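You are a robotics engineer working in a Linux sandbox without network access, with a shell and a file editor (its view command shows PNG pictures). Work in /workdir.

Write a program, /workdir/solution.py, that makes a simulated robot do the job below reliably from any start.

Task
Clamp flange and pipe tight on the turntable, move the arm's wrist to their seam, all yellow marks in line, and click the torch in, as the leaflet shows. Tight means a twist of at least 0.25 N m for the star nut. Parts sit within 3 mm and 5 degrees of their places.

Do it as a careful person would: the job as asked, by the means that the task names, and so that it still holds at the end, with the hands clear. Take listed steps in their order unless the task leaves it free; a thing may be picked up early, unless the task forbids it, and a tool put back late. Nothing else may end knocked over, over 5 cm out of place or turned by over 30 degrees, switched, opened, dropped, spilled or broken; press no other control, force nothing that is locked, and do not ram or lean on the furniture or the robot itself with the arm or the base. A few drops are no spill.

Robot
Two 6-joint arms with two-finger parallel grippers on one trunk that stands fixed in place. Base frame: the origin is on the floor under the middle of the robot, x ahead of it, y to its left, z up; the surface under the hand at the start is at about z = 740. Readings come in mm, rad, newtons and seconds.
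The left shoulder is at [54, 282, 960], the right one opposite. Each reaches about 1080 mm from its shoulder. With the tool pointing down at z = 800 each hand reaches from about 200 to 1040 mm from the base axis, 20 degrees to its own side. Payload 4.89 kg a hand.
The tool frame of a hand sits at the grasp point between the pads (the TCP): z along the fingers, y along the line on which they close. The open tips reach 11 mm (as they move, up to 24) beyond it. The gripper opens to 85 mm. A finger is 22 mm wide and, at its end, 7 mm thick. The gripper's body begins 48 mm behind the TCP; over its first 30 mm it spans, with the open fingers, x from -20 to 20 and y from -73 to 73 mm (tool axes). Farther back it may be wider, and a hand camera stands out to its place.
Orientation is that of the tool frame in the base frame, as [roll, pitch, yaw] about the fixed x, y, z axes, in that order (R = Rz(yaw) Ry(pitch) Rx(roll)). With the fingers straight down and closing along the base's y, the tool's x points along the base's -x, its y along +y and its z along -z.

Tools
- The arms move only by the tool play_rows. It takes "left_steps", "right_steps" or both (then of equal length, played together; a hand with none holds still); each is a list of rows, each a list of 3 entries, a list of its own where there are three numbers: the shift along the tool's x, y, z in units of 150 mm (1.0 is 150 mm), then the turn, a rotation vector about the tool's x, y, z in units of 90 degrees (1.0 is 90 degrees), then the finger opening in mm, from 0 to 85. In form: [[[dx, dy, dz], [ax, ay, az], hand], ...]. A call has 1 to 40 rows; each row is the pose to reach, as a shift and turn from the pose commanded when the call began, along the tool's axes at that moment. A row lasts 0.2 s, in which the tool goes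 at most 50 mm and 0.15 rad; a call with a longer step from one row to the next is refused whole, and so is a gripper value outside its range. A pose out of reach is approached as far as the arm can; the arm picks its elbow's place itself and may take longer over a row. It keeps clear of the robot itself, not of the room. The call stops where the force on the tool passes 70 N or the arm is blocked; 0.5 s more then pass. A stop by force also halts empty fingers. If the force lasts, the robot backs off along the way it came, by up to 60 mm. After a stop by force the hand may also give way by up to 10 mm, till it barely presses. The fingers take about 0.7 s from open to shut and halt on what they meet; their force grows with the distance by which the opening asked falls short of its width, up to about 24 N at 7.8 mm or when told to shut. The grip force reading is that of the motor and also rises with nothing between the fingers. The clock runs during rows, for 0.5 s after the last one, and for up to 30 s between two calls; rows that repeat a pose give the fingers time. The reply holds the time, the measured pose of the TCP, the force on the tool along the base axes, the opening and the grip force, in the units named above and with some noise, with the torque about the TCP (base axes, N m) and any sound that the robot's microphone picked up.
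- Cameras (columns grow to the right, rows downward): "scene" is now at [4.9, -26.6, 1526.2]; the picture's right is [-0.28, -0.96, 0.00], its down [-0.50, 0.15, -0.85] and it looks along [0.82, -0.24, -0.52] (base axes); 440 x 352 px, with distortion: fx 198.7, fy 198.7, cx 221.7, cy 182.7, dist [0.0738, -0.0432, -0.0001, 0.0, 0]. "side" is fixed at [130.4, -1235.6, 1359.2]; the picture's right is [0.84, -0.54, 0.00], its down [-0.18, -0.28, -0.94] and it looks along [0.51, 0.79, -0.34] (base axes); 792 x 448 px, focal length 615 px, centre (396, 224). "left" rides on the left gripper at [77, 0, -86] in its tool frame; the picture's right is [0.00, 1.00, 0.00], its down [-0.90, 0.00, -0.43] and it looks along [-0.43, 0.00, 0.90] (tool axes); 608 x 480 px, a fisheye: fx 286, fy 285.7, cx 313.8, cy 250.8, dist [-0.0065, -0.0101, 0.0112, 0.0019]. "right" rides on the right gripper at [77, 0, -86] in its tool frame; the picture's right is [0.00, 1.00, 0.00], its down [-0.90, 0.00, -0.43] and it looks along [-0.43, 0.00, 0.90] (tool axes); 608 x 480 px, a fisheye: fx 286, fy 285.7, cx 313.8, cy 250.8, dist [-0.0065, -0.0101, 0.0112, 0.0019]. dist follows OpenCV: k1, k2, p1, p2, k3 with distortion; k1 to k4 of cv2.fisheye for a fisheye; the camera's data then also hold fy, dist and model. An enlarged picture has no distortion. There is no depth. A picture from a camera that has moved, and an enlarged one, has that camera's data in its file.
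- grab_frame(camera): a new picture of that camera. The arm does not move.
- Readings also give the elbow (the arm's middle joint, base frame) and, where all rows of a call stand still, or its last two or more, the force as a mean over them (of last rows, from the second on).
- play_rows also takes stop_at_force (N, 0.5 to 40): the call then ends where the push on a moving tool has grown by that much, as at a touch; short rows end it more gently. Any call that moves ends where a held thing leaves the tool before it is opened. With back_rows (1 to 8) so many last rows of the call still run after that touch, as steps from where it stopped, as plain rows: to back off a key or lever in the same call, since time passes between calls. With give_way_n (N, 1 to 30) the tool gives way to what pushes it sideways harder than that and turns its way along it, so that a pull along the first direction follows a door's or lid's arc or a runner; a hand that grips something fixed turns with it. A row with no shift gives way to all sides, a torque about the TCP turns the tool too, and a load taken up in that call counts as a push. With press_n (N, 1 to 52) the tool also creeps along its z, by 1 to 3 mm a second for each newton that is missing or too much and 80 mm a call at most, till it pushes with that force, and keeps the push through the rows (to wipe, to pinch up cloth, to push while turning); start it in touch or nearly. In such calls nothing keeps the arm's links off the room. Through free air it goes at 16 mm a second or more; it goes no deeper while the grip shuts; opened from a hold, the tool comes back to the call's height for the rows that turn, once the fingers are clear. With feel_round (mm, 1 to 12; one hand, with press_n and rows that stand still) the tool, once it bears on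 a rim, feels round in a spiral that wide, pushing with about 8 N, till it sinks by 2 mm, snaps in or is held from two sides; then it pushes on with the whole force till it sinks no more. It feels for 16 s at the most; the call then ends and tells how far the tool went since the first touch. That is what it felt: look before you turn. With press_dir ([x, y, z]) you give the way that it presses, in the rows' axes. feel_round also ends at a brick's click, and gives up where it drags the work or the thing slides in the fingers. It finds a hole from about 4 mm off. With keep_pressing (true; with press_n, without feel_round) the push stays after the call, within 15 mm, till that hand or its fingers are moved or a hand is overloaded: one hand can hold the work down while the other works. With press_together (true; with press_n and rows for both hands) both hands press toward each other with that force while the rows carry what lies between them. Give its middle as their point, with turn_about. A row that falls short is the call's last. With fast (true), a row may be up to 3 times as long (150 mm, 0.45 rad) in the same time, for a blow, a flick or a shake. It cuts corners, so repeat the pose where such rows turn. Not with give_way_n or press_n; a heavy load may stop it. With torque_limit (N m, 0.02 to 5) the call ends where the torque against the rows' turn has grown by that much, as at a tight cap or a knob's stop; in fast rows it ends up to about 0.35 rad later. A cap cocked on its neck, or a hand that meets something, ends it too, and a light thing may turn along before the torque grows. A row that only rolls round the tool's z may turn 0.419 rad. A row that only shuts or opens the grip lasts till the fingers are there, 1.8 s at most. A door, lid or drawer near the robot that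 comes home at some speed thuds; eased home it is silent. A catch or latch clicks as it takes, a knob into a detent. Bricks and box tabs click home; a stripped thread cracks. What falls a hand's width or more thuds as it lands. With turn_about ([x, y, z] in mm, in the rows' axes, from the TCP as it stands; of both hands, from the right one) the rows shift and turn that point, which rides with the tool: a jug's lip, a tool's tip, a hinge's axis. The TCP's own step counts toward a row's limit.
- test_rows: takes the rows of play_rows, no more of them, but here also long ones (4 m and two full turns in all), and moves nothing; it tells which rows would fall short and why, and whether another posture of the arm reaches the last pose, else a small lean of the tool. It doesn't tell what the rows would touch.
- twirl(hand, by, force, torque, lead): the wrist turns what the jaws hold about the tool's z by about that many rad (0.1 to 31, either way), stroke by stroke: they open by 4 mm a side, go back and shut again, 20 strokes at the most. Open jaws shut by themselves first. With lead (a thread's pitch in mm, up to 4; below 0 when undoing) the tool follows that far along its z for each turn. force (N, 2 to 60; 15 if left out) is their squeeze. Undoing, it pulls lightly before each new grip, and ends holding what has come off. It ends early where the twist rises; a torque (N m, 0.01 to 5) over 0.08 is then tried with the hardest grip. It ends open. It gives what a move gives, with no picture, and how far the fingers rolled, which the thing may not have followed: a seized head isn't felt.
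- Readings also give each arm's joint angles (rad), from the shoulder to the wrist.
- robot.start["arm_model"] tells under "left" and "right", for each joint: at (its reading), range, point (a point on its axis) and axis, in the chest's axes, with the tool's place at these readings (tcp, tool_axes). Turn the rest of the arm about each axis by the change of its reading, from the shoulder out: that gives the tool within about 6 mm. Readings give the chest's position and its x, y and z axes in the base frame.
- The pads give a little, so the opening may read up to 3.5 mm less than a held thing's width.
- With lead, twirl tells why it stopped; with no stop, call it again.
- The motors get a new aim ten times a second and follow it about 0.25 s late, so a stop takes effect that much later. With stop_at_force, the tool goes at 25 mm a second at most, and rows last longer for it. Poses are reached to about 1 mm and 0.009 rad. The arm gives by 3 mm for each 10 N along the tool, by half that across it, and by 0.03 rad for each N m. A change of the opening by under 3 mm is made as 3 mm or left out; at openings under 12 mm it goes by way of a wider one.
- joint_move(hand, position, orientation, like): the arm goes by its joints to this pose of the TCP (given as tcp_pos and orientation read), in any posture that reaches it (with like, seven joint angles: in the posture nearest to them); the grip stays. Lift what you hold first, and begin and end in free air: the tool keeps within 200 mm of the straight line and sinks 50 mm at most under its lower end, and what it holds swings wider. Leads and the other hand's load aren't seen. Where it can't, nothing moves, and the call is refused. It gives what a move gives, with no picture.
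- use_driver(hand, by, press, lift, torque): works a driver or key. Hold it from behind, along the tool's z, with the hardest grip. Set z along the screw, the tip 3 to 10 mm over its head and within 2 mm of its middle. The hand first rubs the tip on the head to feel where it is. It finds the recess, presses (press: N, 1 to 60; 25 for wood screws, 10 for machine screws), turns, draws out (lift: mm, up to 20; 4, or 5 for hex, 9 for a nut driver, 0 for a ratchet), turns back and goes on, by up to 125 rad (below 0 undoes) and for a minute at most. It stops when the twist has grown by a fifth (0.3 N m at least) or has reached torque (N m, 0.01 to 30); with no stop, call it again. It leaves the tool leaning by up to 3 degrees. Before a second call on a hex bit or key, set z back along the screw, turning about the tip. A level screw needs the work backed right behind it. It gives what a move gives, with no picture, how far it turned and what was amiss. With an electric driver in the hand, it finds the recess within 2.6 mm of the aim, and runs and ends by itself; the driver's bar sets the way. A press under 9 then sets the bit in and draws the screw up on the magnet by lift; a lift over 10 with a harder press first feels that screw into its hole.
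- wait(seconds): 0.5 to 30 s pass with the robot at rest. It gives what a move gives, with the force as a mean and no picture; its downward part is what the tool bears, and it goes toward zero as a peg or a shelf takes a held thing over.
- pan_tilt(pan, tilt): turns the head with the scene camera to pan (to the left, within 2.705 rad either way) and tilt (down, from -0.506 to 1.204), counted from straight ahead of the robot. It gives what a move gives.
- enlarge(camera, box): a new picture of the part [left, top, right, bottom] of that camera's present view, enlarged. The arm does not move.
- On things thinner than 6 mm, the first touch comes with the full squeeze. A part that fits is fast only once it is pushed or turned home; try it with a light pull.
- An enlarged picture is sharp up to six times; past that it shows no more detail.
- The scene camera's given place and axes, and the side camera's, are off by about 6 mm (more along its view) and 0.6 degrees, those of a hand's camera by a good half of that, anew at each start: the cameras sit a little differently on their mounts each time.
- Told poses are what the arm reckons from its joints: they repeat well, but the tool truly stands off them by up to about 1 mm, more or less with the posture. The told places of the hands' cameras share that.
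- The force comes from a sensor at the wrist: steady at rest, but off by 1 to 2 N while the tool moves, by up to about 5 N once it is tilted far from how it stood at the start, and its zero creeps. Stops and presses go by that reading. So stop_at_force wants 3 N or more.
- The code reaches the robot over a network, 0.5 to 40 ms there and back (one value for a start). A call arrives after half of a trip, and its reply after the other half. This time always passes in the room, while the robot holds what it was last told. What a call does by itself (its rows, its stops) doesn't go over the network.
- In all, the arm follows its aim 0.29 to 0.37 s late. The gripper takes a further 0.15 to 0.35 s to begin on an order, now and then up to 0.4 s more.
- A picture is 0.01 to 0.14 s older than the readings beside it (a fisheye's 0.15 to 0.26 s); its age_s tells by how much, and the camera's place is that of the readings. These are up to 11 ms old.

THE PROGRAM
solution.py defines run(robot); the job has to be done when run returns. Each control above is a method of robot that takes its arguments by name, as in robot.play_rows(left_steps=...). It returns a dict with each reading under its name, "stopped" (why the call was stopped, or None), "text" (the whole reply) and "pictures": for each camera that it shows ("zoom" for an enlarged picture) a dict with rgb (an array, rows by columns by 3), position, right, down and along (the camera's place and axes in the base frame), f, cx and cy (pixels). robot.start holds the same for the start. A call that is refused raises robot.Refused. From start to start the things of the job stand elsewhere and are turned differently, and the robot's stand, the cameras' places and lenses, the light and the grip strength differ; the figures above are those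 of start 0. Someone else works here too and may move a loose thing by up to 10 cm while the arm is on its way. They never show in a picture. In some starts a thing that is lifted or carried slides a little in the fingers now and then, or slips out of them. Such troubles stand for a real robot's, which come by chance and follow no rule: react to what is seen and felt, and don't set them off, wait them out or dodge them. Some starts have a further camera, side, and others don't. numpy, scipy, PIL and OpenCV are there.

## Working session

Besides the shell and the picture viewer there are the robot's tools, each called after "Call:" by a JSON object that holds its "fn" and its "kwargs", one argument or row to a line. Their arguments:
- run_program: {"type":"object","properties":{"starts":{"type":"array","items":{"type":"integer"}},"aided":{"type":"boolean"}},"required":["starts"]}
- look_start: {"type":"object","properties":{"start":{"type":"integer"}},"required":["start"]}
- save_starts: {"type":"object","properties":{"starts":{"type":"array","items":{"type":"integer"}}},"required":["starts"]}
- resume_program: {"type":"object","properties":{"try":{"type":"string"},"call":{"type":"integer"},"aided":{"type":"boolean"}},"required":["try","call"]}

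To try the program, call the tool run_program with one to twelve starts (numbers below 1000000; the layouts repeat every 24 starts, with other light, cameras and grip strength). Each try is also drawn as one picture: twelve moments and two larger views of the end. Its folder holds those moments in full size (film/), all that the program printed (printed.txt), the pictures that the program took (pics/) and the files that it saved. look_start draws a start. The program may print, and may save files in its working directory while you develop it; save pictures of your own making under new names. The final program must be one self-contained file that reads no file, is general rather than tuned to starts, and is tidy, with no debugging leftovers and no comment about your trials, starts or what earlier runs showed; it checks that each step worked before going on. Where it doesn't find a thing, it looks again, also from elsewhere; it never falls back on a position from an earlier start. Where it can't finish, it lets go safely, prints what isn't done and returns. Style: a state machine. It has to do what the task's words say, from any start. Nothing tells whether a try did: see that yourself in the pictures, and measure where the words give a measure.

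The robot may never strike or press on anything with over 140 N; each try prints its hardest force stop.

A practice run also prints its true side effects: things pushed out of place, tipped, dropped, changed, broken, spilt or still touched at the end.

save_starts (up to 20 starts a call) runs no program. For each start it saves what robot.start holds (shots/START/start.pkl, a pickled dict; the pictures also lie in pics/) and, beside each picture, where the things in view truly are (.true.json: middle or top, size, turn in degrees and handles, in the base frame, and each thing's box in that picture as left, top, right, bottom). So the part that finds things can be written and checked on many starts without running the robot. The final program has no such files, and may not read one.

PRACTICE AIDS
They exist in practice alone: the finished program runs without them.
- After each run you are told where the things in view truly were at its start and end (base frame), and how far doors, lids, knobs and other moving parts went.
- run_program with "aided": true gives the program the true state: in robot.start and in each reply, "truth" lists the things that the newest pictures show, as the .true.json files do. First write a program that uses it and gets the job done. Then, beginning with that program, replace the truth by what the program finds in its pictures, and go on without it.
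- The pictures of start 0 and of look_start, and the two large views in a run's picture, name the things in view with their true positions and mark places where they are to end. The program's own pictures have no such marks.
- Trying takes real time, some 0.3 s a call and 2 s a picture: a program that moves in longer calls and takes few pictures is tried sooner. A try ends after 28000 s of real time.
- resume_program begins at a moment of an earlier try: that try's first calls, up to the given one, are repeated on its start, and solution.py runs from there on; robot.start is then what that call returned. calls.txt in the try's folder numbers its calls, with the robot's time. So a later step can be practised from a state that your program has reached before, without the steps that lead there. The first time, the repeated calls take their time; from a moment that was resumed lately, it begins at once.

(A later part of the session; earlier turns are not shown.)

```bash
cd /workdir && cat src/a_geometry.py src/b_models.py
```

```text
"""Sets up the pipe-weld trainer as its leaflet shows.

The mandrel, flange, pipe, washer and star nut go onto the turntable's stud, the nut is
tightened, the wrist, forearm and upper arm are turned to their yellow marks, and the torch is
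clicked into the wrist. Things are found by fitting their outlines to the pictures of the hand
cameras. Lengths are in mm, angles in degrees, and "height" counts from the bench top.
"""
import collections
import functools
import itertools
from dataclasses import dataclass

import cv2
import numpy as np
from scipy.spatial.transform import Rotation

X, Y, Z = np.eye(3)
BENCH = 740.0


# ---------------------------------------------------------------------------- geometry

def length(v):
    return np.sqrt(np.einsum("...i,...i", v, v))


def unit(v):
    v = np.asarray(v, float)
    return v / (length(v)[..., None] + 1e-12)


def cross(a, b):
    return np.array([a[1] * b[2] - a[2] * b[1], a[2] * b[0] - a[0] * b[2], a[0] * b[1] - a[1] * b[0]])


def spin(vector):
    """The rotation matrix of a rotation vector in degrees."""
    return cv2.Rodrigues(np.radians(np.asarray(vector, float)))[0]


def turn(axis, angle):
    return spin(unit(axis) * angle)


def angle_between(a, b):
    return np.degrees(np.arccos(np.clip(unit(a) @ unit(b), -1, 1)))


def angle_of(R):
    return np.degrees(np.arccos(np.clip((np.trace(R) - 1) / 2, -1, 1)))


def swing(a, b):
    """The rotation vector that takes direction a to direction b by the shortest way."""
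    return unit(cross(a, b)) * angle_between(a, b)


def on_bench(point, height=0.0):
    return np.array([point[0], point[1], BENCH + height])


class Pose:
    def __init__(self, p=(0, 0, 0), R=np.eye(3)):
        self.p, self.R = np.asarray(p, float), R
        self.x, self.y, self.z = R.T

    def __matmul__(self, other):
        return Pose(self.at(other.p), self.R @ other.R)

    def at(self, local):
        return self.p + np.asarray(local, float) @ self.R.T

    def local(self, points):
        return (points - self.p) @ self.R

    def inverse(self):
        return Pose(-self.p @ self.R, self.R.T)

    def shifted(self, shift):
        return Pose(self.p + shift, self.R)

    def turned(self, vector, about):
        R = spin(vector)
        return Pose(about + R @ (self.p - about), R @ self.R)


def about_axis(pose, bearing):
    return pose @ Pose(R=turn(Z, bearing))


# ---------------------------------------------------------------------------- shapes
# A body is a list of (shape, pose). Each shape answers in its own frame.

def ring(radius, height, count, lobes=0.0):
    """Points and tangents round a circle, or round a six-lobed star with notches that deep."""
    angle = (np.arange(count + 1)[:, None] + [0, 0.01]) * 2 * np.pi / count
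    r = radius - lobes * (1 - np.abs(np.cos(3 * angle)))
    points = np.stack([r * np.cos(angle), r * np.sin(angle), np.full_like(r, height)], -1)[:-1]
    return points[:, 0], unit(points[:, 1] - points[:, 0])


class Lathe:
    """A solid of revolution about z, given by (height, radius) pairs from the bottom up."""

    def __init__(self, colour, profile, bores=(), lobes=0.0):
        self.colour, self.lobes = colour, lobes
        bottom, top = profile[0][0], profile[-1][0]
        spans = [(*a, *b) for a, b in zip(profile, profile[1:]) if b[0] > a[0]]
        self.walls = [s for s in spans if s[2] - s[0] >= 4 and not lobes]
        self.cores = [(h0, h1, min(r0, r1) - lobes) for h0, r0, h1, r1 in spans]
        self.hulls = np.array([(h0, h1, max(r0, r1)) for h0, r0, h1, r1 in spans])
        self.middle = Z * (bottom + top) / 2
        self.extent = np.hypot((top - bottom) / 2, self.hulls[:, 2].max())
        path = np.array([(bottom, 0), *profile, (top, 0)], float)
        circles = [b for a, b, c in zip(path, path[1:], path[2:]) if angle_between(b - a, c - b) > 35]
        circles += [(h, r) for r in bores for h in (bottom, top)]
        self.rims = [ring(r, h, int(np.clip(3 * r, 16, 72)), lobes) for h, r in circles if r > 2]
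        skin = []
        for h0, r0, h1, r1 in spans:
            count = round((h1 - h0) / 7)
            for t in (np.arange(count) + 0.5) / max(count, 1):
                points = ring(r0 + t * (r1 - r0) - lobes / 2, h0 + t * (h1 - h0), 12)[0]
                skin.append((points, unit(points * [1, 1, 0])))
        inner = max((r for r in bores if r < profile[-1][1] - 4), default=0)    # a thin tube's mouth counts as a face
        faces = [(bottom, inner, profile[0][1]), (top, profile[-1][1], inner)]
        faces += [(a[0], a[1], b[1]) for a, b in zip(profile, profile[1:]) if a[0] == b[0]]
        for h, below, above in faces:
            if abs(below - above) > 3:
                skin.append((ring((below + above) / 2, h, 12)[0], np.tile(Z * np.sign(below - above), (12, 1))))
        self.skin = [np.vstack(column) for column in zip(*skin)]

    def edges(self, eye):
        lines = []
        for points, tangents in self.rims:
            facing = ((eye - points) * np.cross(tangents, Z)).sum(1) > 0
            near_end = (points[:, 2] > self.middle[2]) == (eye[2] > self.middle[2])
            lines.append((points[facing | near_end], tangents[facing | near_end]) if self.lobes else (points, tangents))
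        azimuth, distance = np.arctan2(eye[1], eye[0]), np.hypot(eye[0], eye[1]) + 1e-9
        for h0, r0, h1, r1 in self.walls:
            cosine = (r0 + (r1 - r0) * (eye[2] - h0) / (h1 - h0)) / distance
            if abs(cosine) < 0.97:
                t = np.linspace(0.1, 0.9, int(np.clip((h1 - h0) / 2, 3, 20)))[:, None]
                for a in azimuth + np.arccos(cosine) * np.array([1, -1]):
                    out = np.array([np.cos(a), np.sin(a), 0])
                    along = (r1 - r0) * out + (h1 - h0) * Z
                    lines.append((r0 * out + h0 * Z + t * along, np.tile(unit(along), (len(t), 1))))
        return [np.vstack(column) for column in zip(*lines)]

    def hides(self, points, eye):
        ray = eye - points + 1e-9
        a, b = (ray[:, :2] ** 2).sum(1), (ray[:, :2] * points[:, :2]).sum(1)
        c = (points[:, :2] ** 2).sum(1)
        hidden = np.zeros(len(points), bool)
        for h0, h1, r in self.cores:
            root = np.sqrt(np.maximum(b * b - a * (c - (r - 0.25) ** 2), 0))
            ends = (np.array([[h0 + 0.25], [h1 - 0.25]]) - points[:, 2]) / ray[:, 2]
            enter = np.maximum(np.maximum((-b - root) / a, ends.min(0)), 0)
            hidden |= enter < np.minimum(np.minimum((-b + root) / a, ends.max(0)), 1)
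        return hidden

    def distance(self, points):
        h0, h1, r = self.hulls.T[:, :, None]
        side = np.hypot(points[:, 0], points[:, 1]) - r
        end = np.maximum(h0 - points[:, 2], points[:, 2] - h1)
        outside = np.hypot(np.maximum(side, 0), np.maximum(end, 0))
        return (outside + np.minimum(np.maximum(side, end), 0)).min(0)

    def cloud(self):
        return np.vstack([ring(r, h, 12)[0] for h0, h1, r in self.hulls
                          for h in np.linspace(h0, h1, 2 + int((h1 - h0) / 12))])


class Block:
    """A box between two corners. Only the rim of its top counts as an outline, and only if asked."""

    def __init__(self, colour, xs, ys, zs, outlined=False):
        self.colour, self.outlined = colour, outlined
        self.low, self.high = np.sort(np.array([xs, ys, zs], float)).T
        self.middle, self.extent = (self.low + self.high) / 2, length(self.high - self.low) / 2
        top = np.array([self.low + (self.high - self.low) * [u, v, 1]
                        for u in (0.1, 0.3, 0.7, 0.9) for v in (0.1, 0.3, 0.7, 0.9)])
        self.skin = [top, np.tile(Z, (len(top), 1))]

    def edges(self, eye):
        corners = self.low + (self.high - self.low) * np.array([[0, 0, 1], [1, 0, 1], [1, 1, 1], [0, 1, 1]])
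        t = np.linspace(0.05, 0.95, 30 if self.outlined else 0)[:, None]
        lines = [(a + t * (b - a), np.tile(unit(b - a), (len(t), 1)))
                 for a, b in zip(corners, np.roll(corners, 1, 0))]
        return [np.vstack(column) for column in zip(*lines)]

    def hides(self, points, eye):
        ends = (np.array([self.low + 0.25, self.high - 0.25])[:, None] - points) / (eye - points + 1e-9)
        return np.maximum(ends.min(0).max(1), 0) < np.minimum(ends.max(0).min(1), 1)

    def distance(self, points):
        beyond = np.maximum(self.low - points, points - self.high)
        return length(np.maximum(beyond, 0)) + np.minimum(beyond.max(1), 0)

    def cloud(self):
        counts = 2 + ((self.high - self.low) / 13).astype(int)
        grid = np.array(list(itertools.product(*map(range, counts)))) / (counts - 1)
        return self.low + grid[((grid == 0) | (grid == 1)).any(1)] * (self.high - self.low)


def placed(shapes, pose=Pose()):
    return [(shape, pose) for shape in shapes]


def cloud(body):
    return np.vstack([pose.at(shape.cloud()) for shape, pose in body])


def bounds(body):
    """The middles and radii of balls round the body's shapes."""
    return (np.array([pose.p + pose.R @ shape.middle for shape, pose in body]),
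            np.array([shape.extent for shape, _ in body]))


def hidden(points, eye, body):
    """Which of the points the body hides from the eye."""
    result = np.zeros(len(points), bool)
    if len(points):
        rays = unit(points - eye)
        mean = unit(rays.mean(0))
        fan = np.arccos(min((rays @ mean).min(), 1))
        middles, extents = bounds(body)
        ways = middles - eye
        sizes = extents / length(ways)
        near = (sizes >= 1) | (np.arccos(np.clip(unit(ways) @ mean, -1, 1)) < fan + np.arcsin(np.minimum(sizes, 1)))
        for shape, pose in itertools.compress(body, near):
            result |= shape.hides(pose.local(points), pose.local(eye))
    return result


def clearance(points, body, enough=30.0):
    """The least distance from the points to the body, up to a distance that is enough."""
    middles, extents = bounds(body)
    gaps = np.sqrt(np.maximum((points ** 2).sum(1) - 2 * middles @ points.T + (middles ** 2).sum(1)[:, None], 0))
    gaps -= extents[:, None]
    least = enough
    for (shape, pose), gap, nearest in zip(body, gaps, gaps.min(1)):
        if nearest < least:
            least = min(least, shape.distance(pose.local(points[gap < least])).min())
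    return least


# ---------------------------------------------------------------------------- the hand

CAMERA = Pose([76.7, 0, -86], np.array([[0, 1, 0], [-0.9026, 0, -0.4305], [-0.4305, 0, 0.9026]]).T)
HOUSING = [Block(None, (-28, 28), (-50, 50), (-100, -80)),
           Block(None, (66, 102), (-14, 14), (-128, -88)),
           Block(None, (-57, -25), (-20, 20), (-128, -83)),
           Lathe(None, [(-300, 60), (-190, 60), (-190, 42), (-100, 42)])]


def tip_reach(opening):
    """How far the finger tips stand beyond the TCP."""
    return np.interp(opening, [0, 15, 27, 40, 58, 70, 85], [24.4, 24.7, 24, 22.7, 19.7, 16.5, 11.2])


@functools.lru_cache(maxsize=None)
def fingers(opening):
    tip, half = tip_reach(opening), opening / 2
    shapes = [Block(None, (-21, 21), (-63 - opening / 8, 63 + opening / 8), (-90, -47))]
    for side in (1, -1):
        shapes += [Block(None, (-11, 11), (side * half, side * (half + 8)), (tip - 18, tip)),
                   Block(None, (-11, 11), (side * half, side * (half + 13)), (tip - 38, tip - 18)),
                   Block(None, (-20, 20), (side * (half + 1), side * min(half + 34, 73)), (-48, tip - 38))]
    return shapes


@functools.lru_cache(maxsize=None)
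def hand_cloud(opening):
    return cloud(placed(fingers(opening) + HOUSING))


# ---------------------------------------------------------------------------- the loose things

@dataclass(frozen=True, eq=False)
class Thing:
    """A loose thing. Its z axis points up when it is in place; the torch's points to its tail."""
    name: str
    shapes: list
    colour: str             # what gives it away on the bench
    cue: float              # where along its axis that colour is
    width: float            # across the place where it is gripped to be fitted
    waists: tuple           # where along its axis it can be gripped when it lies, and how wide it is there
    rests: tuple            # the tilts at which it can come to rest, the wanted one first
    grips: tuple = ()       # the grips in which it is fitted: the fingers' slant and place along its axis
    seat: float = 0.0       # its height on the turntable
    guide: float = 0.0      # the height of the top of what it slides onto
    bearings: tuple = (0,)  # the turns about its axis that look different

    def body(self, pose):
        return placed(self.shapes, pose)

    def points(self):
        return cloud(placed(self.shapes))

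    def middle(self):
        return (self.points.min(0) + self.points.max(0)) / 2

    def radius(self):
        return length(self.points - self.middle).max()

    def resting(self, point, tilt, yaw=0.0):
        """Its pose when it rests at that tilt with its cue over the point."""
        R = turn(Z, yaw) @ turn(Y, tilt)
        return Pose(point - self.cue * R[:, 2] * [1, 1, 0] - Z * (self.points @ R[2]).min(), R)


STUD_TOP = 160.5
MANDREL = Thing("mandrel", [Lathe("copper", [(0, 23.4), (0.5, 23.9), (7.5, 23.9), (8, 23.4), (8, 13.3), (34, 13.3),
                                            (36, 11.3)], [5.25])],
                "copper", cue=14, width=26.7, waists=((24, 26.7),), rests=(0, 112, 180),
                grips=((25, 29), (12, 39), (0, 39)), seat=67, guide=STUD_TOP)
FLANGE = Thing("flange", [Lathe("steel", [(0, 28.4), (0.5, 28.9), (11.5, 28.9), (12, 28.4)], [13.6])],
               "steel", cue=6, width=58, waists=((14, 58),), rests=(0, 90),
               grips=((25, 16), (32, 16), (12, 16), (0, 16)), seat=75, guide=103)
PIPE = Thing("pipe", [Lathe("iron", [(0, 16.8), (50, 16.8)], [13.6])],
             "iron", cue=25, width=33.7, waists=((25, 33.7),), rests=(0, 90),
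             grips=((12, 34), (25, 34), (0, 34)), seat=87, guide=103)
WASHER = Thing("washer", [Lathe("brass", [(0, 19.45), (0.5, 19.95), (9.5, 19.95), (10, 19.45)], [5.25])],
               "brass", cue=5, width=40, waists=((14, 40),), rests=(0, 90),
               grips=((12, 16), (0, 16), (25, 16)), seat=137, guide=STUD_TOP)
NUT = Thing("star nut", [Lathe("red", [(15, 21.2), (27.7, 21.2), (30, 18.6)], lobes=3.5),
                         Lathe("red", [(0, 10.9), (15, 10.9)], [5])],
            "red", cue=18, width=39.5, waists=((22, 39.5),), rests=(0, 60, 90, 180),
            grips=((0, 21),), seat=147, guide=STUD_TOP, bearings=(0, 10, 20, 30, 40, 50))
TORCH = Thing("torch", [Lathe("copper", [(-115, 0.6), (-100, 2.5), (-100, 6.1), (-86, 8.95), (-56, 8.95)]),
                        Lathe("steel", [(-56, 7.05), (-40, 7.05), (-40, 8), (-34, 11), (0, 11), (0, 15.95),
                                        (7.1, 15.95)]),
                        Lathe("iron", [(7.1, 13.45), (62, 13.45), (70, 10.2)]), Lathe("brass", [(70, 6.8), (76, 6.8)])],
              "copper", cue=-76, width=26.9, waists=((28, 26.9), (50, 26.9), (-22, 22), (-68, 17.9)), rests=(90,),
              guide=60, grips=tuple((slant, along) for along in (28, 42, 55) for slant in (90, 75, 105, 60, 120)))
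PARTS = [MANDREL, FLANGE, PIPE, WASHER, NUT]

STAND = Thing("torch stand", [Lathe("iron", [(4, 18), (122, 18)], [12.8]), Block(None, (-12, 12), (-52, 52), (0, 7)),
                              Block("plate", (-30, 30), (-30, 30), (0, 4), outlined=True)],
              "iron", cue=0, width=36, waists=(), rests=(0,))
LEAFLET = [Block("paper", (0, 298), (-210, 210), (-3, 0), outlined=True)]


# ---------------------------------------------------------------------------- the rig

STUD = Pose([-100, 210, 0])
PLATE = Block("plate", (-170, 45), (-50, 285), (0, 8), outlined=True)
COLUMN = Lathe(None, [(8, 34), (21, 34), (21, 18), (180.5, 18), (180.5, 35.5), (187.3, 35.5)])
DRIVE = [Block("green", (-50, 50), (-50, 50), (8, 54)), Block(None, (50, 125), (-21, 21), (8, 52))]
TURNTABLE = Lathe(None, [(58.5, 44.8), (67, 44.8), (67, 4.85), (STUD_TOP - 1, 4.85), (STUD_TOP, 4)])
HUB = Lathe("teal", [(188, 22), (215, 22)])
UPPER_LINK = Block("teal", (0, 120), (-14, 14), (191, 213))
ELBOW = [Lathe("teal", [(148, 20.5), (180.5, 20.5)]), Lathe(None, [(180.5, 35.5), (187.3, 35.5)]),
         Block("teal", (0, 60), (-11, 11), (150, 172))]
WRIST_DIAL = [Lathe(None, [(-40.5, 18), (-32, 18)]), Lathe("teal", [(-32, 18), (-22, 18)])]
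SOCKET = Lathe("teal", [(-15, 18), (15, 18)], [12.6])
HANDLE_STEM = Lathe(None, [(18, 3.5), (36, 3.5)])
UPPER_KNOB = Lathe("red", [(215, 8), (224, 11), (249.3, 11), (252.3, 8)])
FORE_KNOB = Lathe("red", [(172, 8), (181, 11), (207, 11), (210, 8)])
WRIST_KNOB = Lathe("red", [(36, 6.5), (37.5, 8), (68.5, 8), (70, 6.5)])
COLLAR_TOP = np.array([-8.0, 27.9])     # of the torch in the socket: ahead of and above the wrist's axis
BENCH_TOP = Block(None, (-345, 390), (-480, 780), (-40, 0))
FLOORS = [BENCH_TOP, PLATE, *STAND.shapes[1:]]
BENCH_BACK = [Block(None, (240, 390), (-480, 780), (0, 120)), Block(None, (370, 400), (-480, 780), (0, 500))]


@dataclass(frozen=True, eq=False)
class Joint:
    name: str
    index: int
    goal: float             # where its yellow marks are in line
    detents: range
    knob: Lathe
    width: float
    grip: float             # how far along the knob's axis it is gripped
    lag: float              # how far it stays behind the hand that turns it


DETENT_PULL = 2.0           # from how far a detent draws its joint in
WRIST = Joint("wrist", 2, 45, range(0, 61, 15), WRIST_KNOB, width=16, grip=54, lag=2)
FOREARM = Joint("forearm", 1, 90, range(15, 121, 15), FORE_KNOB, width=22, grip=202, lag=3)
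UPPER_ARM = Joint("upper arm", 0, 0, range(-15, 106, 15), UPPER_KNOB, width=22, grip=240, lag=0.3)
JOINTS = [UPPER_ARM, FOREARM, WRIST]


class Rig:
    """The turntable and the teaching arm, with the origin on the bench under the column."""

    def __init__(self, base, angles):
        self.base, self.angles = base, np.array(angles, float)
        self.stud = base @ STUD
        self.upper = base @ Pose(R=turn(Z, 90 + angles[0]))
        self.fore = self.upper @ Pose([120, 0, 0], turn(Z, angles[1]))
        self.socket = self.fore @ Pose([100, 0, 161], turn(X, -angles[2]))
        self.knobs = [self.upper @ Pose([120, 0, 0]), self.fore @ Pose([48.2, 0, 0]),
                      self.socket @ Pose(R=turn(X, -90))]
        self.hinges = [(base.p, base.z), (self.fore.p, base.z), (self.socket.p, -self.socket.x)]

    def changed(self, shift=np.zeros(3), yaw=0.0, bends=np.zeros(3)):
        return Rig(Pose(self.base.p + shift, turn(Z, yaw) @ self.base.R), self.angles + bends)

    def bent(self, joint, angle):
        return self.changed(bends=np.eye(3)[joint.index] * (angle - self.angles[joint.index]))

    def fixed(self):
        return placed([PLATE, COLUMN], self.base) + placed([TURNTABLE, *DRIVE], self.stud)

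    def arm(self):
        return (placed([HUB, UPPER_LINK], self.upper) + placed([HUB, *ELBOW], self.fore)
                + placed(WRIST_DIAL, self.socket @ Pose(R=turn(Y, 90)))
                + [(SOCKET, self.socket), (HANDLE_STEM, self.knobs[2])]
                + [(joint.knob, pose) for joint, pose in zip(JOINTS, self.knobs)])

    def body(self):
        return self.fixed() + self.arm()
```

```bash
cd /workdir && cat src/c_vision.py src/d_scene.py
```

```text
# ---------------------------------------------------------------------------- pictures

# Colours are told apart by their hue, saturation and lightness against the bench's wood.
COLOURS = {"red": [(-33, 5), (0.45, 9), (-9, 9)], "copper": [(-58, -33), (0.42, 9), (-9, 9)],
           "brass": [(-90, -62), (0.48, 9), (-9, 9)], "green": [(-130, -92), (0.15, 0.6), (-0.7, 9)],
           "teal": [(-180, -130), (0.17, 9), (-9, -0.1)], "steel": [(-180, 180), (0, 0.14), (-0.7, 9)],
           "plate": [(-180, 180), (0, 0.15), (-0.9, 0)], "iron": [(-180, 180), (0, 0.36), (-9, -0.42)],
           "paper": [(-180, 180), (0, 0.14), (-0.35, 9)]}


class View:
    """A picture of a hand camera, with the camera's pose and the fingers that stand in its way."""

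    def __init__(self, picture, tool, opening, mount, white):
        self.lens, self.tool, self.white = picture, tool, white
        self.rgb = np.asarray(picture["rgb"], np.float32)
        self.smooth = cv2.GaussianBlur(self.rgb, (0, 0), 1.0)
        self.size = np.array(self.rgb.shape[1::-1])
        self.told = Pose(tool.at(CAMERA.p), np.array([picture[k] for k in ("right", "down", "along")]).T)
        self.fingers = placed(fingers(round(opening)), tool)
        self.calibrate(mount)

    def calibrate(self, mount):
        self.camera = self.told @ Pose(mount[:3], spin(mount[3:]))

    def tints(self):
        red, green, blue = np.log((cv2.GaussianBlur(self.rgb, (0, 0), 0.7) + 8) / (self.white + 8)).transpose(2, 0, 1)
        u, v = red - green + 0.1, blue - green - 0.24
        shade = np.dstack([np.degrees(np.arctan2(v, u)), np.hypot(u, v), (red + green + blue) / 3])
        return {name: np.float32(cv2.inRange(shade, *np.array(limits, float).T) > 0) for name, limits in COLOURS.items()}

    @functools.lru_cache(maxsize=4)
    def ridges(self, blur):
        """How clear an edge there is near each pixel, for eight directions of its normal."""
        image = cv2.GaussianBlur(self.rgb, (0, 0), blur)
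        across, down = (cv2.Sobel(image, -1, *order) * blur / 8 for order in ((1, 0), (0, 1)))
        slopes = [length(across * np.cos(a) + down * np.sin(a)) for a in np.arange(8) * np.pi / 8]
        return np.array([np.tanh(np.maximum(slopes[k] - slopes[k - 4], 0) / 12) for k in range(8)], np.float32)

    def pixels(self, points):
        return project(self.lens, self.camera.local(points))

    def scale(self, point):
        """Pixels to the mm at that point."""
        return self.lens["f"] / length(point - self.camera.p)

    def shows(self, points, blockers, margin=3):
        pixels = self.pixels(points)
        inside = ((pixels > margin) & (pixels < self.size - 1 - margin)).all(1)
        inside &= unit(self.camera.local(points))[:, 2] > 0.55
        inside[inside] = ~hidden(points[inside], self.camera.p, list(blockers) + self.fingers)
        return inside

    def outline(self, body, blockers=()):
        """The body's visible edges: their points on each shape, and all their pixels and normals."""
        edges = [shape.edges(pose.local(self.camera.p)) for shape, pose in body]
        points = np.vstack([pose.at(e[0]) for (_, pose), e in zip(body, edges)])
        tangents = np.vstack([e[1] @ pose.R.T for (_, pose), e in zip(body, edges)])
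        seen = self.shows(points, body + list(blockers))
        pixels = self.pixels(points[seen])
        along = unit(self.pixels(points[seen] + 0.05 * tangents[seen]) - pixels)
        picks = np.split(seen, np.cumsum([len(e[0]) for e in edges])[:-1])
        return [e[0][pick] for e, pick in zip(edges, picks)], pixels, along[:, ::-1] * [-1, 1]

    def surface(self, body, blockers=()):
        """Points on the body's visible faces, by their colour."""
        faces = {}
        for shape, pose in body:
            points, normals = pose.at(shape.skin[0]), shape.skin[1] @ pose.R.T
            points = points[(unit(self.camera.p - points) * normals).sum(1) > 0.4]
            points = points[self.shows(points, body + list(blockers))]
            if len(points) and shape.colour:
                faces.setdefault(shape.colour, []).append(points)
        return {colour: np.vstack(points) for colour, points in faces.items()}

    def spots(self, points):
        """The rows and columns in which the points show."""
        pixels = np.clip(self.pixels(points.reshape(-1, 3)).round(), 0, self.size - 1).astype(int)
        return pixels[:, 1].reshape(points.shape[:-1]), pixels[:, 0].reshape(points.shape[:-1])

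    def colouring(self, body, shifts, blockers=()):
        """For each shift of the body, the share of its visible faces that have their colour."""
        hits = [self.tints[colour][self.spots(points + shifts[:, None])]
                for colour, points in self.surface(body, blockers).items()]
        return np.hstack(hits).mean(1) if hits else np.zeros(len(shifts))

    def likeness(self, body, shifts, slack, blockers=()):
        """For each shift of the body, how well it suits the picture if it may be off by the slack."""
        edges, _, normals = self.outline(body, blockers)
        points = np.vstack([pose.at(p) for (_, pose), p in zip(body, edges)])
        if len(points) < 20:
            return np.zeros(len(shifts))
        some = np.linspace(0, len(points) - 1, min(len(points), 160)).astype(int)
        ways = np.round(np.arctan2(normals[some, 1], normals[some, 0]) * 8 / np.pi).astype(int) % 8
        ridges = self.ridges(max(round(slack * self.scale(points[0])), 1))
        edge = ridges[(ways, *self.spots(points[some] + shifts[:, None]))].sum(1) / (len(some) + 8)
        return edge + 0.4 * self.colouring(body, shifts, blockers)

    def snap(self, pixels, normals, width):
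        """How far along each normal the nearest clear edge lies, and how much to trust it."""
        steps = np.arange(-width - 1, width + 1.01, 0.5)
        along = normals[:, ::-1] * [1, -1]
        strip = 0
        for side in (-2, 0, 2):
            at = (pixels[:, None] + steps[:, None] * normals[:, None] + side * along[:, None]).astype(np.float32)
            strip = strip + cv2.remap(self.smooth, at[..., 0], at[..., 1], cv2.INTER_CUBIC,
                                      borderMode=cv2.BORDER_REPLICATE) / 3
        slope = length(strip[:, 2:] - strip[:, :-2])
        before, here, after, steps = slope[:, :-2], slope[:, 1:-1], slope[:, 2:], steps[2:-2]
        merit = np.minimum(here, 25) * np.exp(-0.5 * (steps / (0.6 * width)) ** 2)
        merit *= (here >= before) & (here > after) & (here > 3)
        best = np.arange(len(pixels)), merit.argmax(1)
        bend = np.minimum(before[best] - 2 * here[best] + after[best], -1e-6)
        offset = steps[best[1]] + np.clip(0.25 * (before[best] - after[best]) / bend, -0.5, 0.5)
        return offset, np.minimum(here[best] / 12, 1) * (merit[best] > 0)

    def support(self, body, blockers=()):
        """The share of the body's visible outline that lies on an edge in the picture."""
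        _, pixels, normals = self.outline(body, blockers)
        if len(pixels) < 20:
            return 0.0
        offset, trust = self.snap(pixels, normals, 4)
        slack = 0.7 + 0.25 * self.scale(body[0][1].p)
        return float(np.mean((np.abs(offset) < slack) * np.minimum(2 * trust, 1)))

    def quality(self, body, blockers=()):
        """How surely the body is there, from 0 to 1.5, by its edges and its colours."""
        return self.support(body, blockers) + 0.5 * self.colouring(body, np.zeros((1, 3)), blockers)[0]


def project(lens, points):
    """The pixels of points that are given in the camera's frame."""
    across, depth = points[:, :2], points[:, 2]
    if lens.get("model") == "fisheye":
        angle = np.arctan2(length(across), depth)
        radius = angle * np.polyval([*lens["dist"][::-1], 1], angle ** 2)
        across = unit(across) * radius[:, None]
    else:
        across = across / np.maximum(depth, 1)[:, None]
    return across * [lens["f"], lens.get("fy", lens["f"])] + [lens["cx"], lens["cy"]]


def lattice(reach, pitch, axes=(X, Y)):
    steps = np.arange(-(reach // pitch), reach // pitch + 1) * pitch
    return np.array(list(itertools.product(steps, repeat=len(axes)))) @ np.array(axes)


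def match(view, guesses, build, shifts, slack, blockers=()):
    """The guess, and the shift of its body, that suit the picture best, and how well."""
    scores = np.array([view.likeness(build(guess), shifts, slack, blockers) for guess in guesses])
    best, shift = np.unravel_index(scores.argmax(), scores.shape)
    return guesses[best], shifts[shift], scores.max()


def fit(views, build, spread, widths, blockers=()):
    """The parameters at which build(parameters, view) gives a body that lies on the views' edges.

    The parameters start at zero and are expected to stay within about their spread. The widths
    are the search widths for edges, in pixels, from round to round.
    """
    spread = np.asarray(spread, float)
    x = np.zeros(len(spread))
    for width in widths:
        rows, gaps, trusts = [], [], []
        for view in views:
            points, pixels, normals = view.outline(build(x, view), blockers)
            if not len(pixels):
                continue
            columns = []
            for step in np.eye(len(x)) * 0.02:
                moved = np.vstack([pose.at(p) for (_, pose), p in zip(build(x + step, view), points)])
                columns.append(((view.pixels(moved) - pixels) * normals).sum(1) / 0.02)
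            gap, trust = view.snap(pixels, normals, width)
            rows.append(np.array(columns).T), gaps.append(gap), trusts.append(trust)
        if not rows:
            break
        slopes, gap, trust = np.vstack(rows), np.concatenate(gaps), np.concatenate(trusts)
        prior = (max(width / 2, 2) / spread) ** 2
        change = np.zeros(len(x))
        for softness in np.geomspace(width, max(width / 6, 0.5), 6):
            weight = trust ** 2 / (1 + ((gap - slopes @ change) / softness) ** 2)
            weighted = slopes.T * weight
            change = np.linalg.solve(weighted @ slopes + np.diag(prior), weighted @ gap - prior * x)
        x += change
    return x


# ---------------------------------------------------------------------------- finding things

LIKELY, SURE = 0.55, 0.95       # a likeness that is worth a close look, and a quality that settles it


def nudged(pose, x, frame=np.eye(3)):
    """The pose, shifted by the first three numbers and turned by the last three, along the frame's axes."""
    return pose.turned(frame @ x[3:6], pose.p).shifted(frame @ x[:3])


def widths_for(view, point, doubt):
    """Search widths in pixels that start wide enough for a doubt of so many mm."""
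    return np.geomspace(max(doubt * view.scale(point), 4), 2.5, 5).round()


def wood_colour(view):
    """The colour of the bench top, from its warm pixels that aren't overexposed."""
    points = on_bench(view.tool.p + 220 * X) + lattice(260, 6)
    rgb = view.smooth[view.spots(points[view.shows(points, [])])]
    warmth = np.log((rgb[:, 0] + 8) / (rgb[:, 2] + 8))
    wood = rgb[(warmth > 0.18) & (warmth < 0.6) & (rgb.max(1) < 253)]
    return np.percentile(wood, 60, axis=0) if len(wood) > 50 else np.median(rgb, axis=0)


def patches(view, colour, middle, blockers):
    """The places on the bench, round the middle, where a patch of the colour stands out."""
    points = on_bench(middle, 12) + lattice(640, 5)
    tinted = view.tints[colour][view.spots(points)].reshape(round(len(points) ** 0.5), -1)
    contrast = cv2.GaussianBlur(tinted, (0, 0), 3) - cv2.GaussianBlur(tinted, (0, 0), 9)
    peaks = points[((contrast == cv2.dilate(contrast, np.ones((9, 9)))) & (contrast > 0.04)).ravel()]
    return peaks[view.shows(peaks, blockers)]


def find_rig(view):
    """The rig with its joints at their detents, or None."""
    guesses = [Rig(Pose(on_bench(view.tool.p + [ahead, aside, 0]), turn(Z, yaw)), [90, 45, 0])
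               for ahead in (130, 280, 430) for aside in range(-450, 451, 150) for yaw in range(-28, 29, 7)]
    rig, shift, _ = match(view, guesses, Rig.fixed, lattice(75, 7.5), 4)
    guesses = [rig.changed(shift, yaw) for yaw in range(-6, 7, 2)]
    rig, shift, _ = match(view, guesses, Rig.fixed, lattice(21, 3), 1.5)
    rig = rig.changed(shift)
    x = fit([view], lambda x, _: rig.changed(x * [1, 1, 0], x[2]).fixed(), [5, 5, 3], (4, 3, 2))
    rig = find_detents(view, rig.changed(x * [1, 1, 0], x[2]))
    return rig if view.support(rig.fixed(), rig.arm()) > 0.45 else None


def find_detents(view, rig):
    for joint in JOINTS * 2:
        guesses = [rig.bent(joint, angle) for angle in joint.detents]
        rig = match(view, guesses, Rig.arm, lattice(4, 2), 2, rig.fixed())[0]
    return rig


def calibrate(hand, views, rig, rig_doubt):
    """Finds how the hand's camera sits on its mount, and the rig's exact place, from views of the rig."""
    def build(x, view):
        seen_from = view.camera @ (view.told @ Pose(x[:3], spin(x[3:6]))).inverse()
        return [(shape, seen_from @ pose) for shape, pose in rig.changed(x[6:9], x[9]).body()]

    for view in views:
        view.calibrate(np.zeros(6))
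    spread = [3, 3, 3, 0.35, 0.35, 0.35] + [rig_doubt * k for k in (1, 1, 0.1, 0.1)]
    x = fit(views, build, spread, (12, 8, 6, 4, 3, 2.5, 2.5))
    hand.mount = x[:6]
    for view in views:
        view.calibrate(hand.mount)
    return rig.changed(x[6:9], x[9])


def in_sight(view, thing, pose, blockers):
    """One if enough of the thing shows in the view to judge it by, else less."""
    return min(view.shows(pose.at(thing.points), blockers).mean() / 0.6, 1)


def rough_pose(view, thing, spot, tilts, blockers):
    """How well the thing suits the view, resting at one of the tilts near the spot, and in which pose."""
    yaws = range(0, 360, 4 if thing is TORCH else 15)
    guesses = [thing.resting(spot, tilt, yaw) for tilt in tilts for yaw in (yaws if tilt % 180 else thing.bearings)]
    pose, shift, score = match(view, guesses, thing.body, lattice(66 if thing is STAND else 22, 2), 1.5, blockers)
    pose = pose.shifted(shift)
    return score * in_sight(view, thing, pose, blockers), pose


class Scene:
    """What is known of the things on the bench."""

    def __init__(self, rig):
        self.rig, self.leaflet = rig, None
        self.loose = {}         # the poses of the things that lie about
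        self.fitted = []        # the parts that sit on the stud, and the torch once it is in

    def seat(self, thing):
        if thing is TORCH:
            return self.rig.socket @ Pose(15 * Z)
        return self.rig.stud @ Pose(thing.seat * Z)

    def gap(self, thing, pose):
        """How far out of its seat the thing is at that pose; infinite if it isn't on the way in."""
        offset = self.seat(thing).local(pose.p)
        return offset[2] if length(offset[:2]) < 12 and offset[2] > -5 else np.inf

    def stack(self):
        return [item for part in self.fitted if part is not TORCH for item in part.body(self.seat(part))]

    def torch_in_socket(self):
        return TORCH in self.fitted or TORCH in self.loose and self.gap(TORCH, self.loose[TORCH]) < 4

    def arm(self, rig, without=None):
        carries = without is not TORCH and self.torch_in_socket()
        return rig.arm() + (TORCH.body(rig.socket @ Pose(15 * Z)) if carries else [])

    def clutter(self, without=None):
        body = placed(LEAFLET, self.leaflet) if self.leaflet else []
        return body + [item for thing, pose in self.loose.items() for item in thing.body(pose)
                       if thing is not without and not (thing is TORCH and self.torch_in_socket())]

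    def visible(self, without=None):
        """All that can hide something."""
        return self.rig.fixed() + self.arm(self.rig, without) + self.stack() + self.clutter(without)

    def floor(self, point):
        """The point of the rig's plate or of the bench's free front part under that point, or None."""
        local = (self.rig.base.local(point) * [1, 1, 0])[None]
        if BENCH_TOP.distance(local - Z)[0] > 0 or BENCH_BACK[0].distance(local + Z)[0] < 0:
            return None
        return on_bench(point, PLATE.high[2] if PLATE.distance(local + Z)[0] < 0 else 0)

    def find_leaflet(self, view):
        def standing(point, yaw, lean):
            return Pose(point, turn(Z, yaw) @ turn(Y, lean - 90))

        sheet, blockers = functools.partial(placed, LEAFLET), self.rig.body()
        guesses = [standing(self.rig.base.at([x, y, 0]), yaw, 23)
                   for yaw in range(-24, 25, 4) for x in (50, 170) for y in range(130, 620, 120)]
        pose, shift, _ = match(view, guesses, sheet, lattice(60, 6), 4, blockers)
        guesses = [standing(pose.p + shift, np.degrees(np.arctan2(-pose.y[0], pose.y[1])) + yaw, lean)
                   for yaw in range(-6, 7, 2) for lean in range(17, 30, 3)]
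        pose, shift, score = match(view, guesses, sheet, lattice(21, 3), 2, blockers)
        if score > 0.75:
            self.leaflet = pose.shifted(shift)

    def search(self, hand, view, thing, thorough=False):
        """Looks closely at the likeliest places for the thing in the view. True if it is at one of them."""
        blockers = self.visible(without=thing)
        spots = list(patches(view, thing.colour, self.rig.base.at(BENCH_TOP.middle), blockers))
        if thorough and thing in (FLANGE, PIPE):
            tiles = PLATE.middle + lattice(180, 36)
            spots += list(self.rig.base.at(tiles[PLATE.distance(tiles) < 0]))
        spots = [spot for spot in map(self.floor, spots) if spot is not None]
        tilts = thing.rests if thorough else thing.rests[:1]
        ranked = sorted((rough_pose(view, thing, spot, tilts, blockers) for spot in spots), key=lambda r: -r[0])
        return any(self.inspect(hand, thing, pose) for score, pose in ranked[:3] if score > LIKELY)

    def inspect(self, hand, thing, expected):
        """Looks closely where the thing is expected and notes its pose. True if it is there."""
        return self.identify(hand.look_at(expected.at(thing.middle), thing.radius + 22), thing, expected)

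    def identify(self, view, thing, expected):
        blockers, spot = self.visible(without=thing), self.floor(expected.at(thing.middle))
        if spot is None:
            return False
        spot = on_bench(expected.at(thing.cue * Z), spot[2] - BENCH)
        sightings = []
        for tilt in thing.rests:
            pose = rough_pose(view, thing, spot, [tilt], blockers)[1]
            spread = [3, 3, 2, 3, 3, 6] if tilt % 180 else [3, 3, 0.1, 0.1, 0.1, 6]
            x = fit([view], lambda x, _: thing.body(nudged(pose, x)), spread, widths_for(view, pose.p, 4), blockers)
            pose = nudged(pose, x)
            quality = view.quality(thing.body(pose), blockers) * in_sight(view, thing, pose, blockers)
            sunk = clearance(pose.at(thing.points), placed([PLATE, COLUMN], self.rig.base)) < -4
            sightings.append((quality - 0.1 * (tilt != thing.rests[0]) - 0.2 * sunk, pose))
        quality, pose = max(sightings, key=lambda sighting: sighting[0])
        note("identify", thing.name, [round(float(s[0]), 2) for s in sightings], pose.p, pose.z)
        if quality > SURE:
            self.loose[thing] = pose
        return quality > SURE

    def find_at_seat(self, view, thing):
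        """Notes the thing's pose if it is on the stud or in the socket, whether home or not. True if it is."""
        seat, blockers = self.seat(thing), self.visible(without=thing)
        guesses = [about_axis(seat, bearing).shifted(gap * seat.z)
                   for gap in np.arange(0, thing.guide - thing.seat + 5, 4) for bearing in thing.bearings]
        pose, shift, _ = match(view, guesses, thing.body, lattice(2, 1, [seat.z]), 1, blockers)
        pose = pose.shifted(shift)
        x = fit([view], lambda x, _: thing.body(nudged(pose, x, seat.R)), [0.6, 0.6, 2, 1, 1, 6],
                widths_for(view, pose.p, 2.5), blockers)
        pose = nudged(pose, x, seat.R)
        quality = view.quality(thing.body(pose), blockers)
        note("at seat", thing.name, round(quality, 2), seat.local(pose.p), np.round(pose.z, 3).tolist())
        self.loose.pop(thing, None)
        if quality > SURE - 0.1:
            self.loose[thing] = pose
        return thing in self.loose

    def read_joints(self, view):
        """The angles of the teaching arm's joints, or None if the view doesn't show them."""
        blockers, sightings = self.rig.fixed() + self.stack() + self.clutter(), []
        near = [angle + np.arange(-4, 5, 2) for angle in self.rig.angles]
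        anywhere = [range(joint.detents.start, joint.detents.stop, 3) for joint in JOINTS]
        for ranges, doubt in ((near, 0), (anywhere, 0.02)):
            rig = self.rig
            for joint in JOINTS * 2:
                guesses = [rig.bent(joint, angle) for angle in ranges[joint.index]]
                rig = match(view, guesses, self.arm, np.zeros((1, 3)), 2, blockers)[0]
            x = fit([view], lambda x, _: self.arm(rig.changed(x[3:], bends=x[:3])), [3, 3, 3, 0.3, 0.3, 0.3],
                    widths_for(view, rig.socket.p, 4), blockers)
            support = view.support(self.arm(rig.changed(x[3:], bends=x[:3])), blockers)
            note("joints", rig.angles + x[:3], x[3:], round(support, 2))
            sightings.append((support - doubt, rig.angles + x[:3]))
        support, angles = max(sightings, key=lambda sighting: sighting[0])
        detents = np.round(angles / 15) * 15
        return np.where(np.abs(angles - detents) < DETENT_PULL, detents, angles) if support > 0.45 else None

    def measure_load(self, view, load, mate):
        """Notes how the load sits in the fingers; gives how far off its mate seems in the same view."""
        thing, tool = load.thing, view.tool
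        shifts = np.vstack([lattice(12, 1, (tool.x, tool.z)) + k * tool.y for k in (-1, 0, 1)])

        def moved(pose, x):
            return about_axis(nudged(pose, x, tool.R), x[9])

        sightings = []
        for middle in (0, 8, -8, 16, -16, 24, -24):
            guesses = [about_axis((tool @ load.pose).turned((middle + k) * tool.y, tool.at(10 * Z)), bearing)
                       for k in (-3, 0, 3) for bearing in thing.bearings]
            pose, shift, _ = match(view, guesses, thing.body, shifts, 0.7)
            pose = pose.shifted(shift)
            x = fit([view], lambda x, _: thing.body(moved(pose, x)) + [(s, p.shifted(x[6:9])) for s, p in mate],
                    [6, 1, 6, 1, 4, 1, 0.5, 0.5, 0.3, 6], widths_for(view, pose.p, 2))
            sightings.append((view.quality(thing.body(moved(pose, x))) - 0.004 * abs(middle), moved(pose, x), x[6:9]))
        quality, pose, offset = max(sightings, key=lambda sighting: sighting[0])
        note("load", thing.name, [round(float(s[0]), 2) for s in sightings], "moved", (tool.inverse() @ pose).p - load.pose.p,
             tool.R.T @ swing((tool @ load.pose).z, pose.z), "mate", offset)
        if quality > SURE - 0.1:
            load.pose = tool.inverse() @ pose
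        return offset
```

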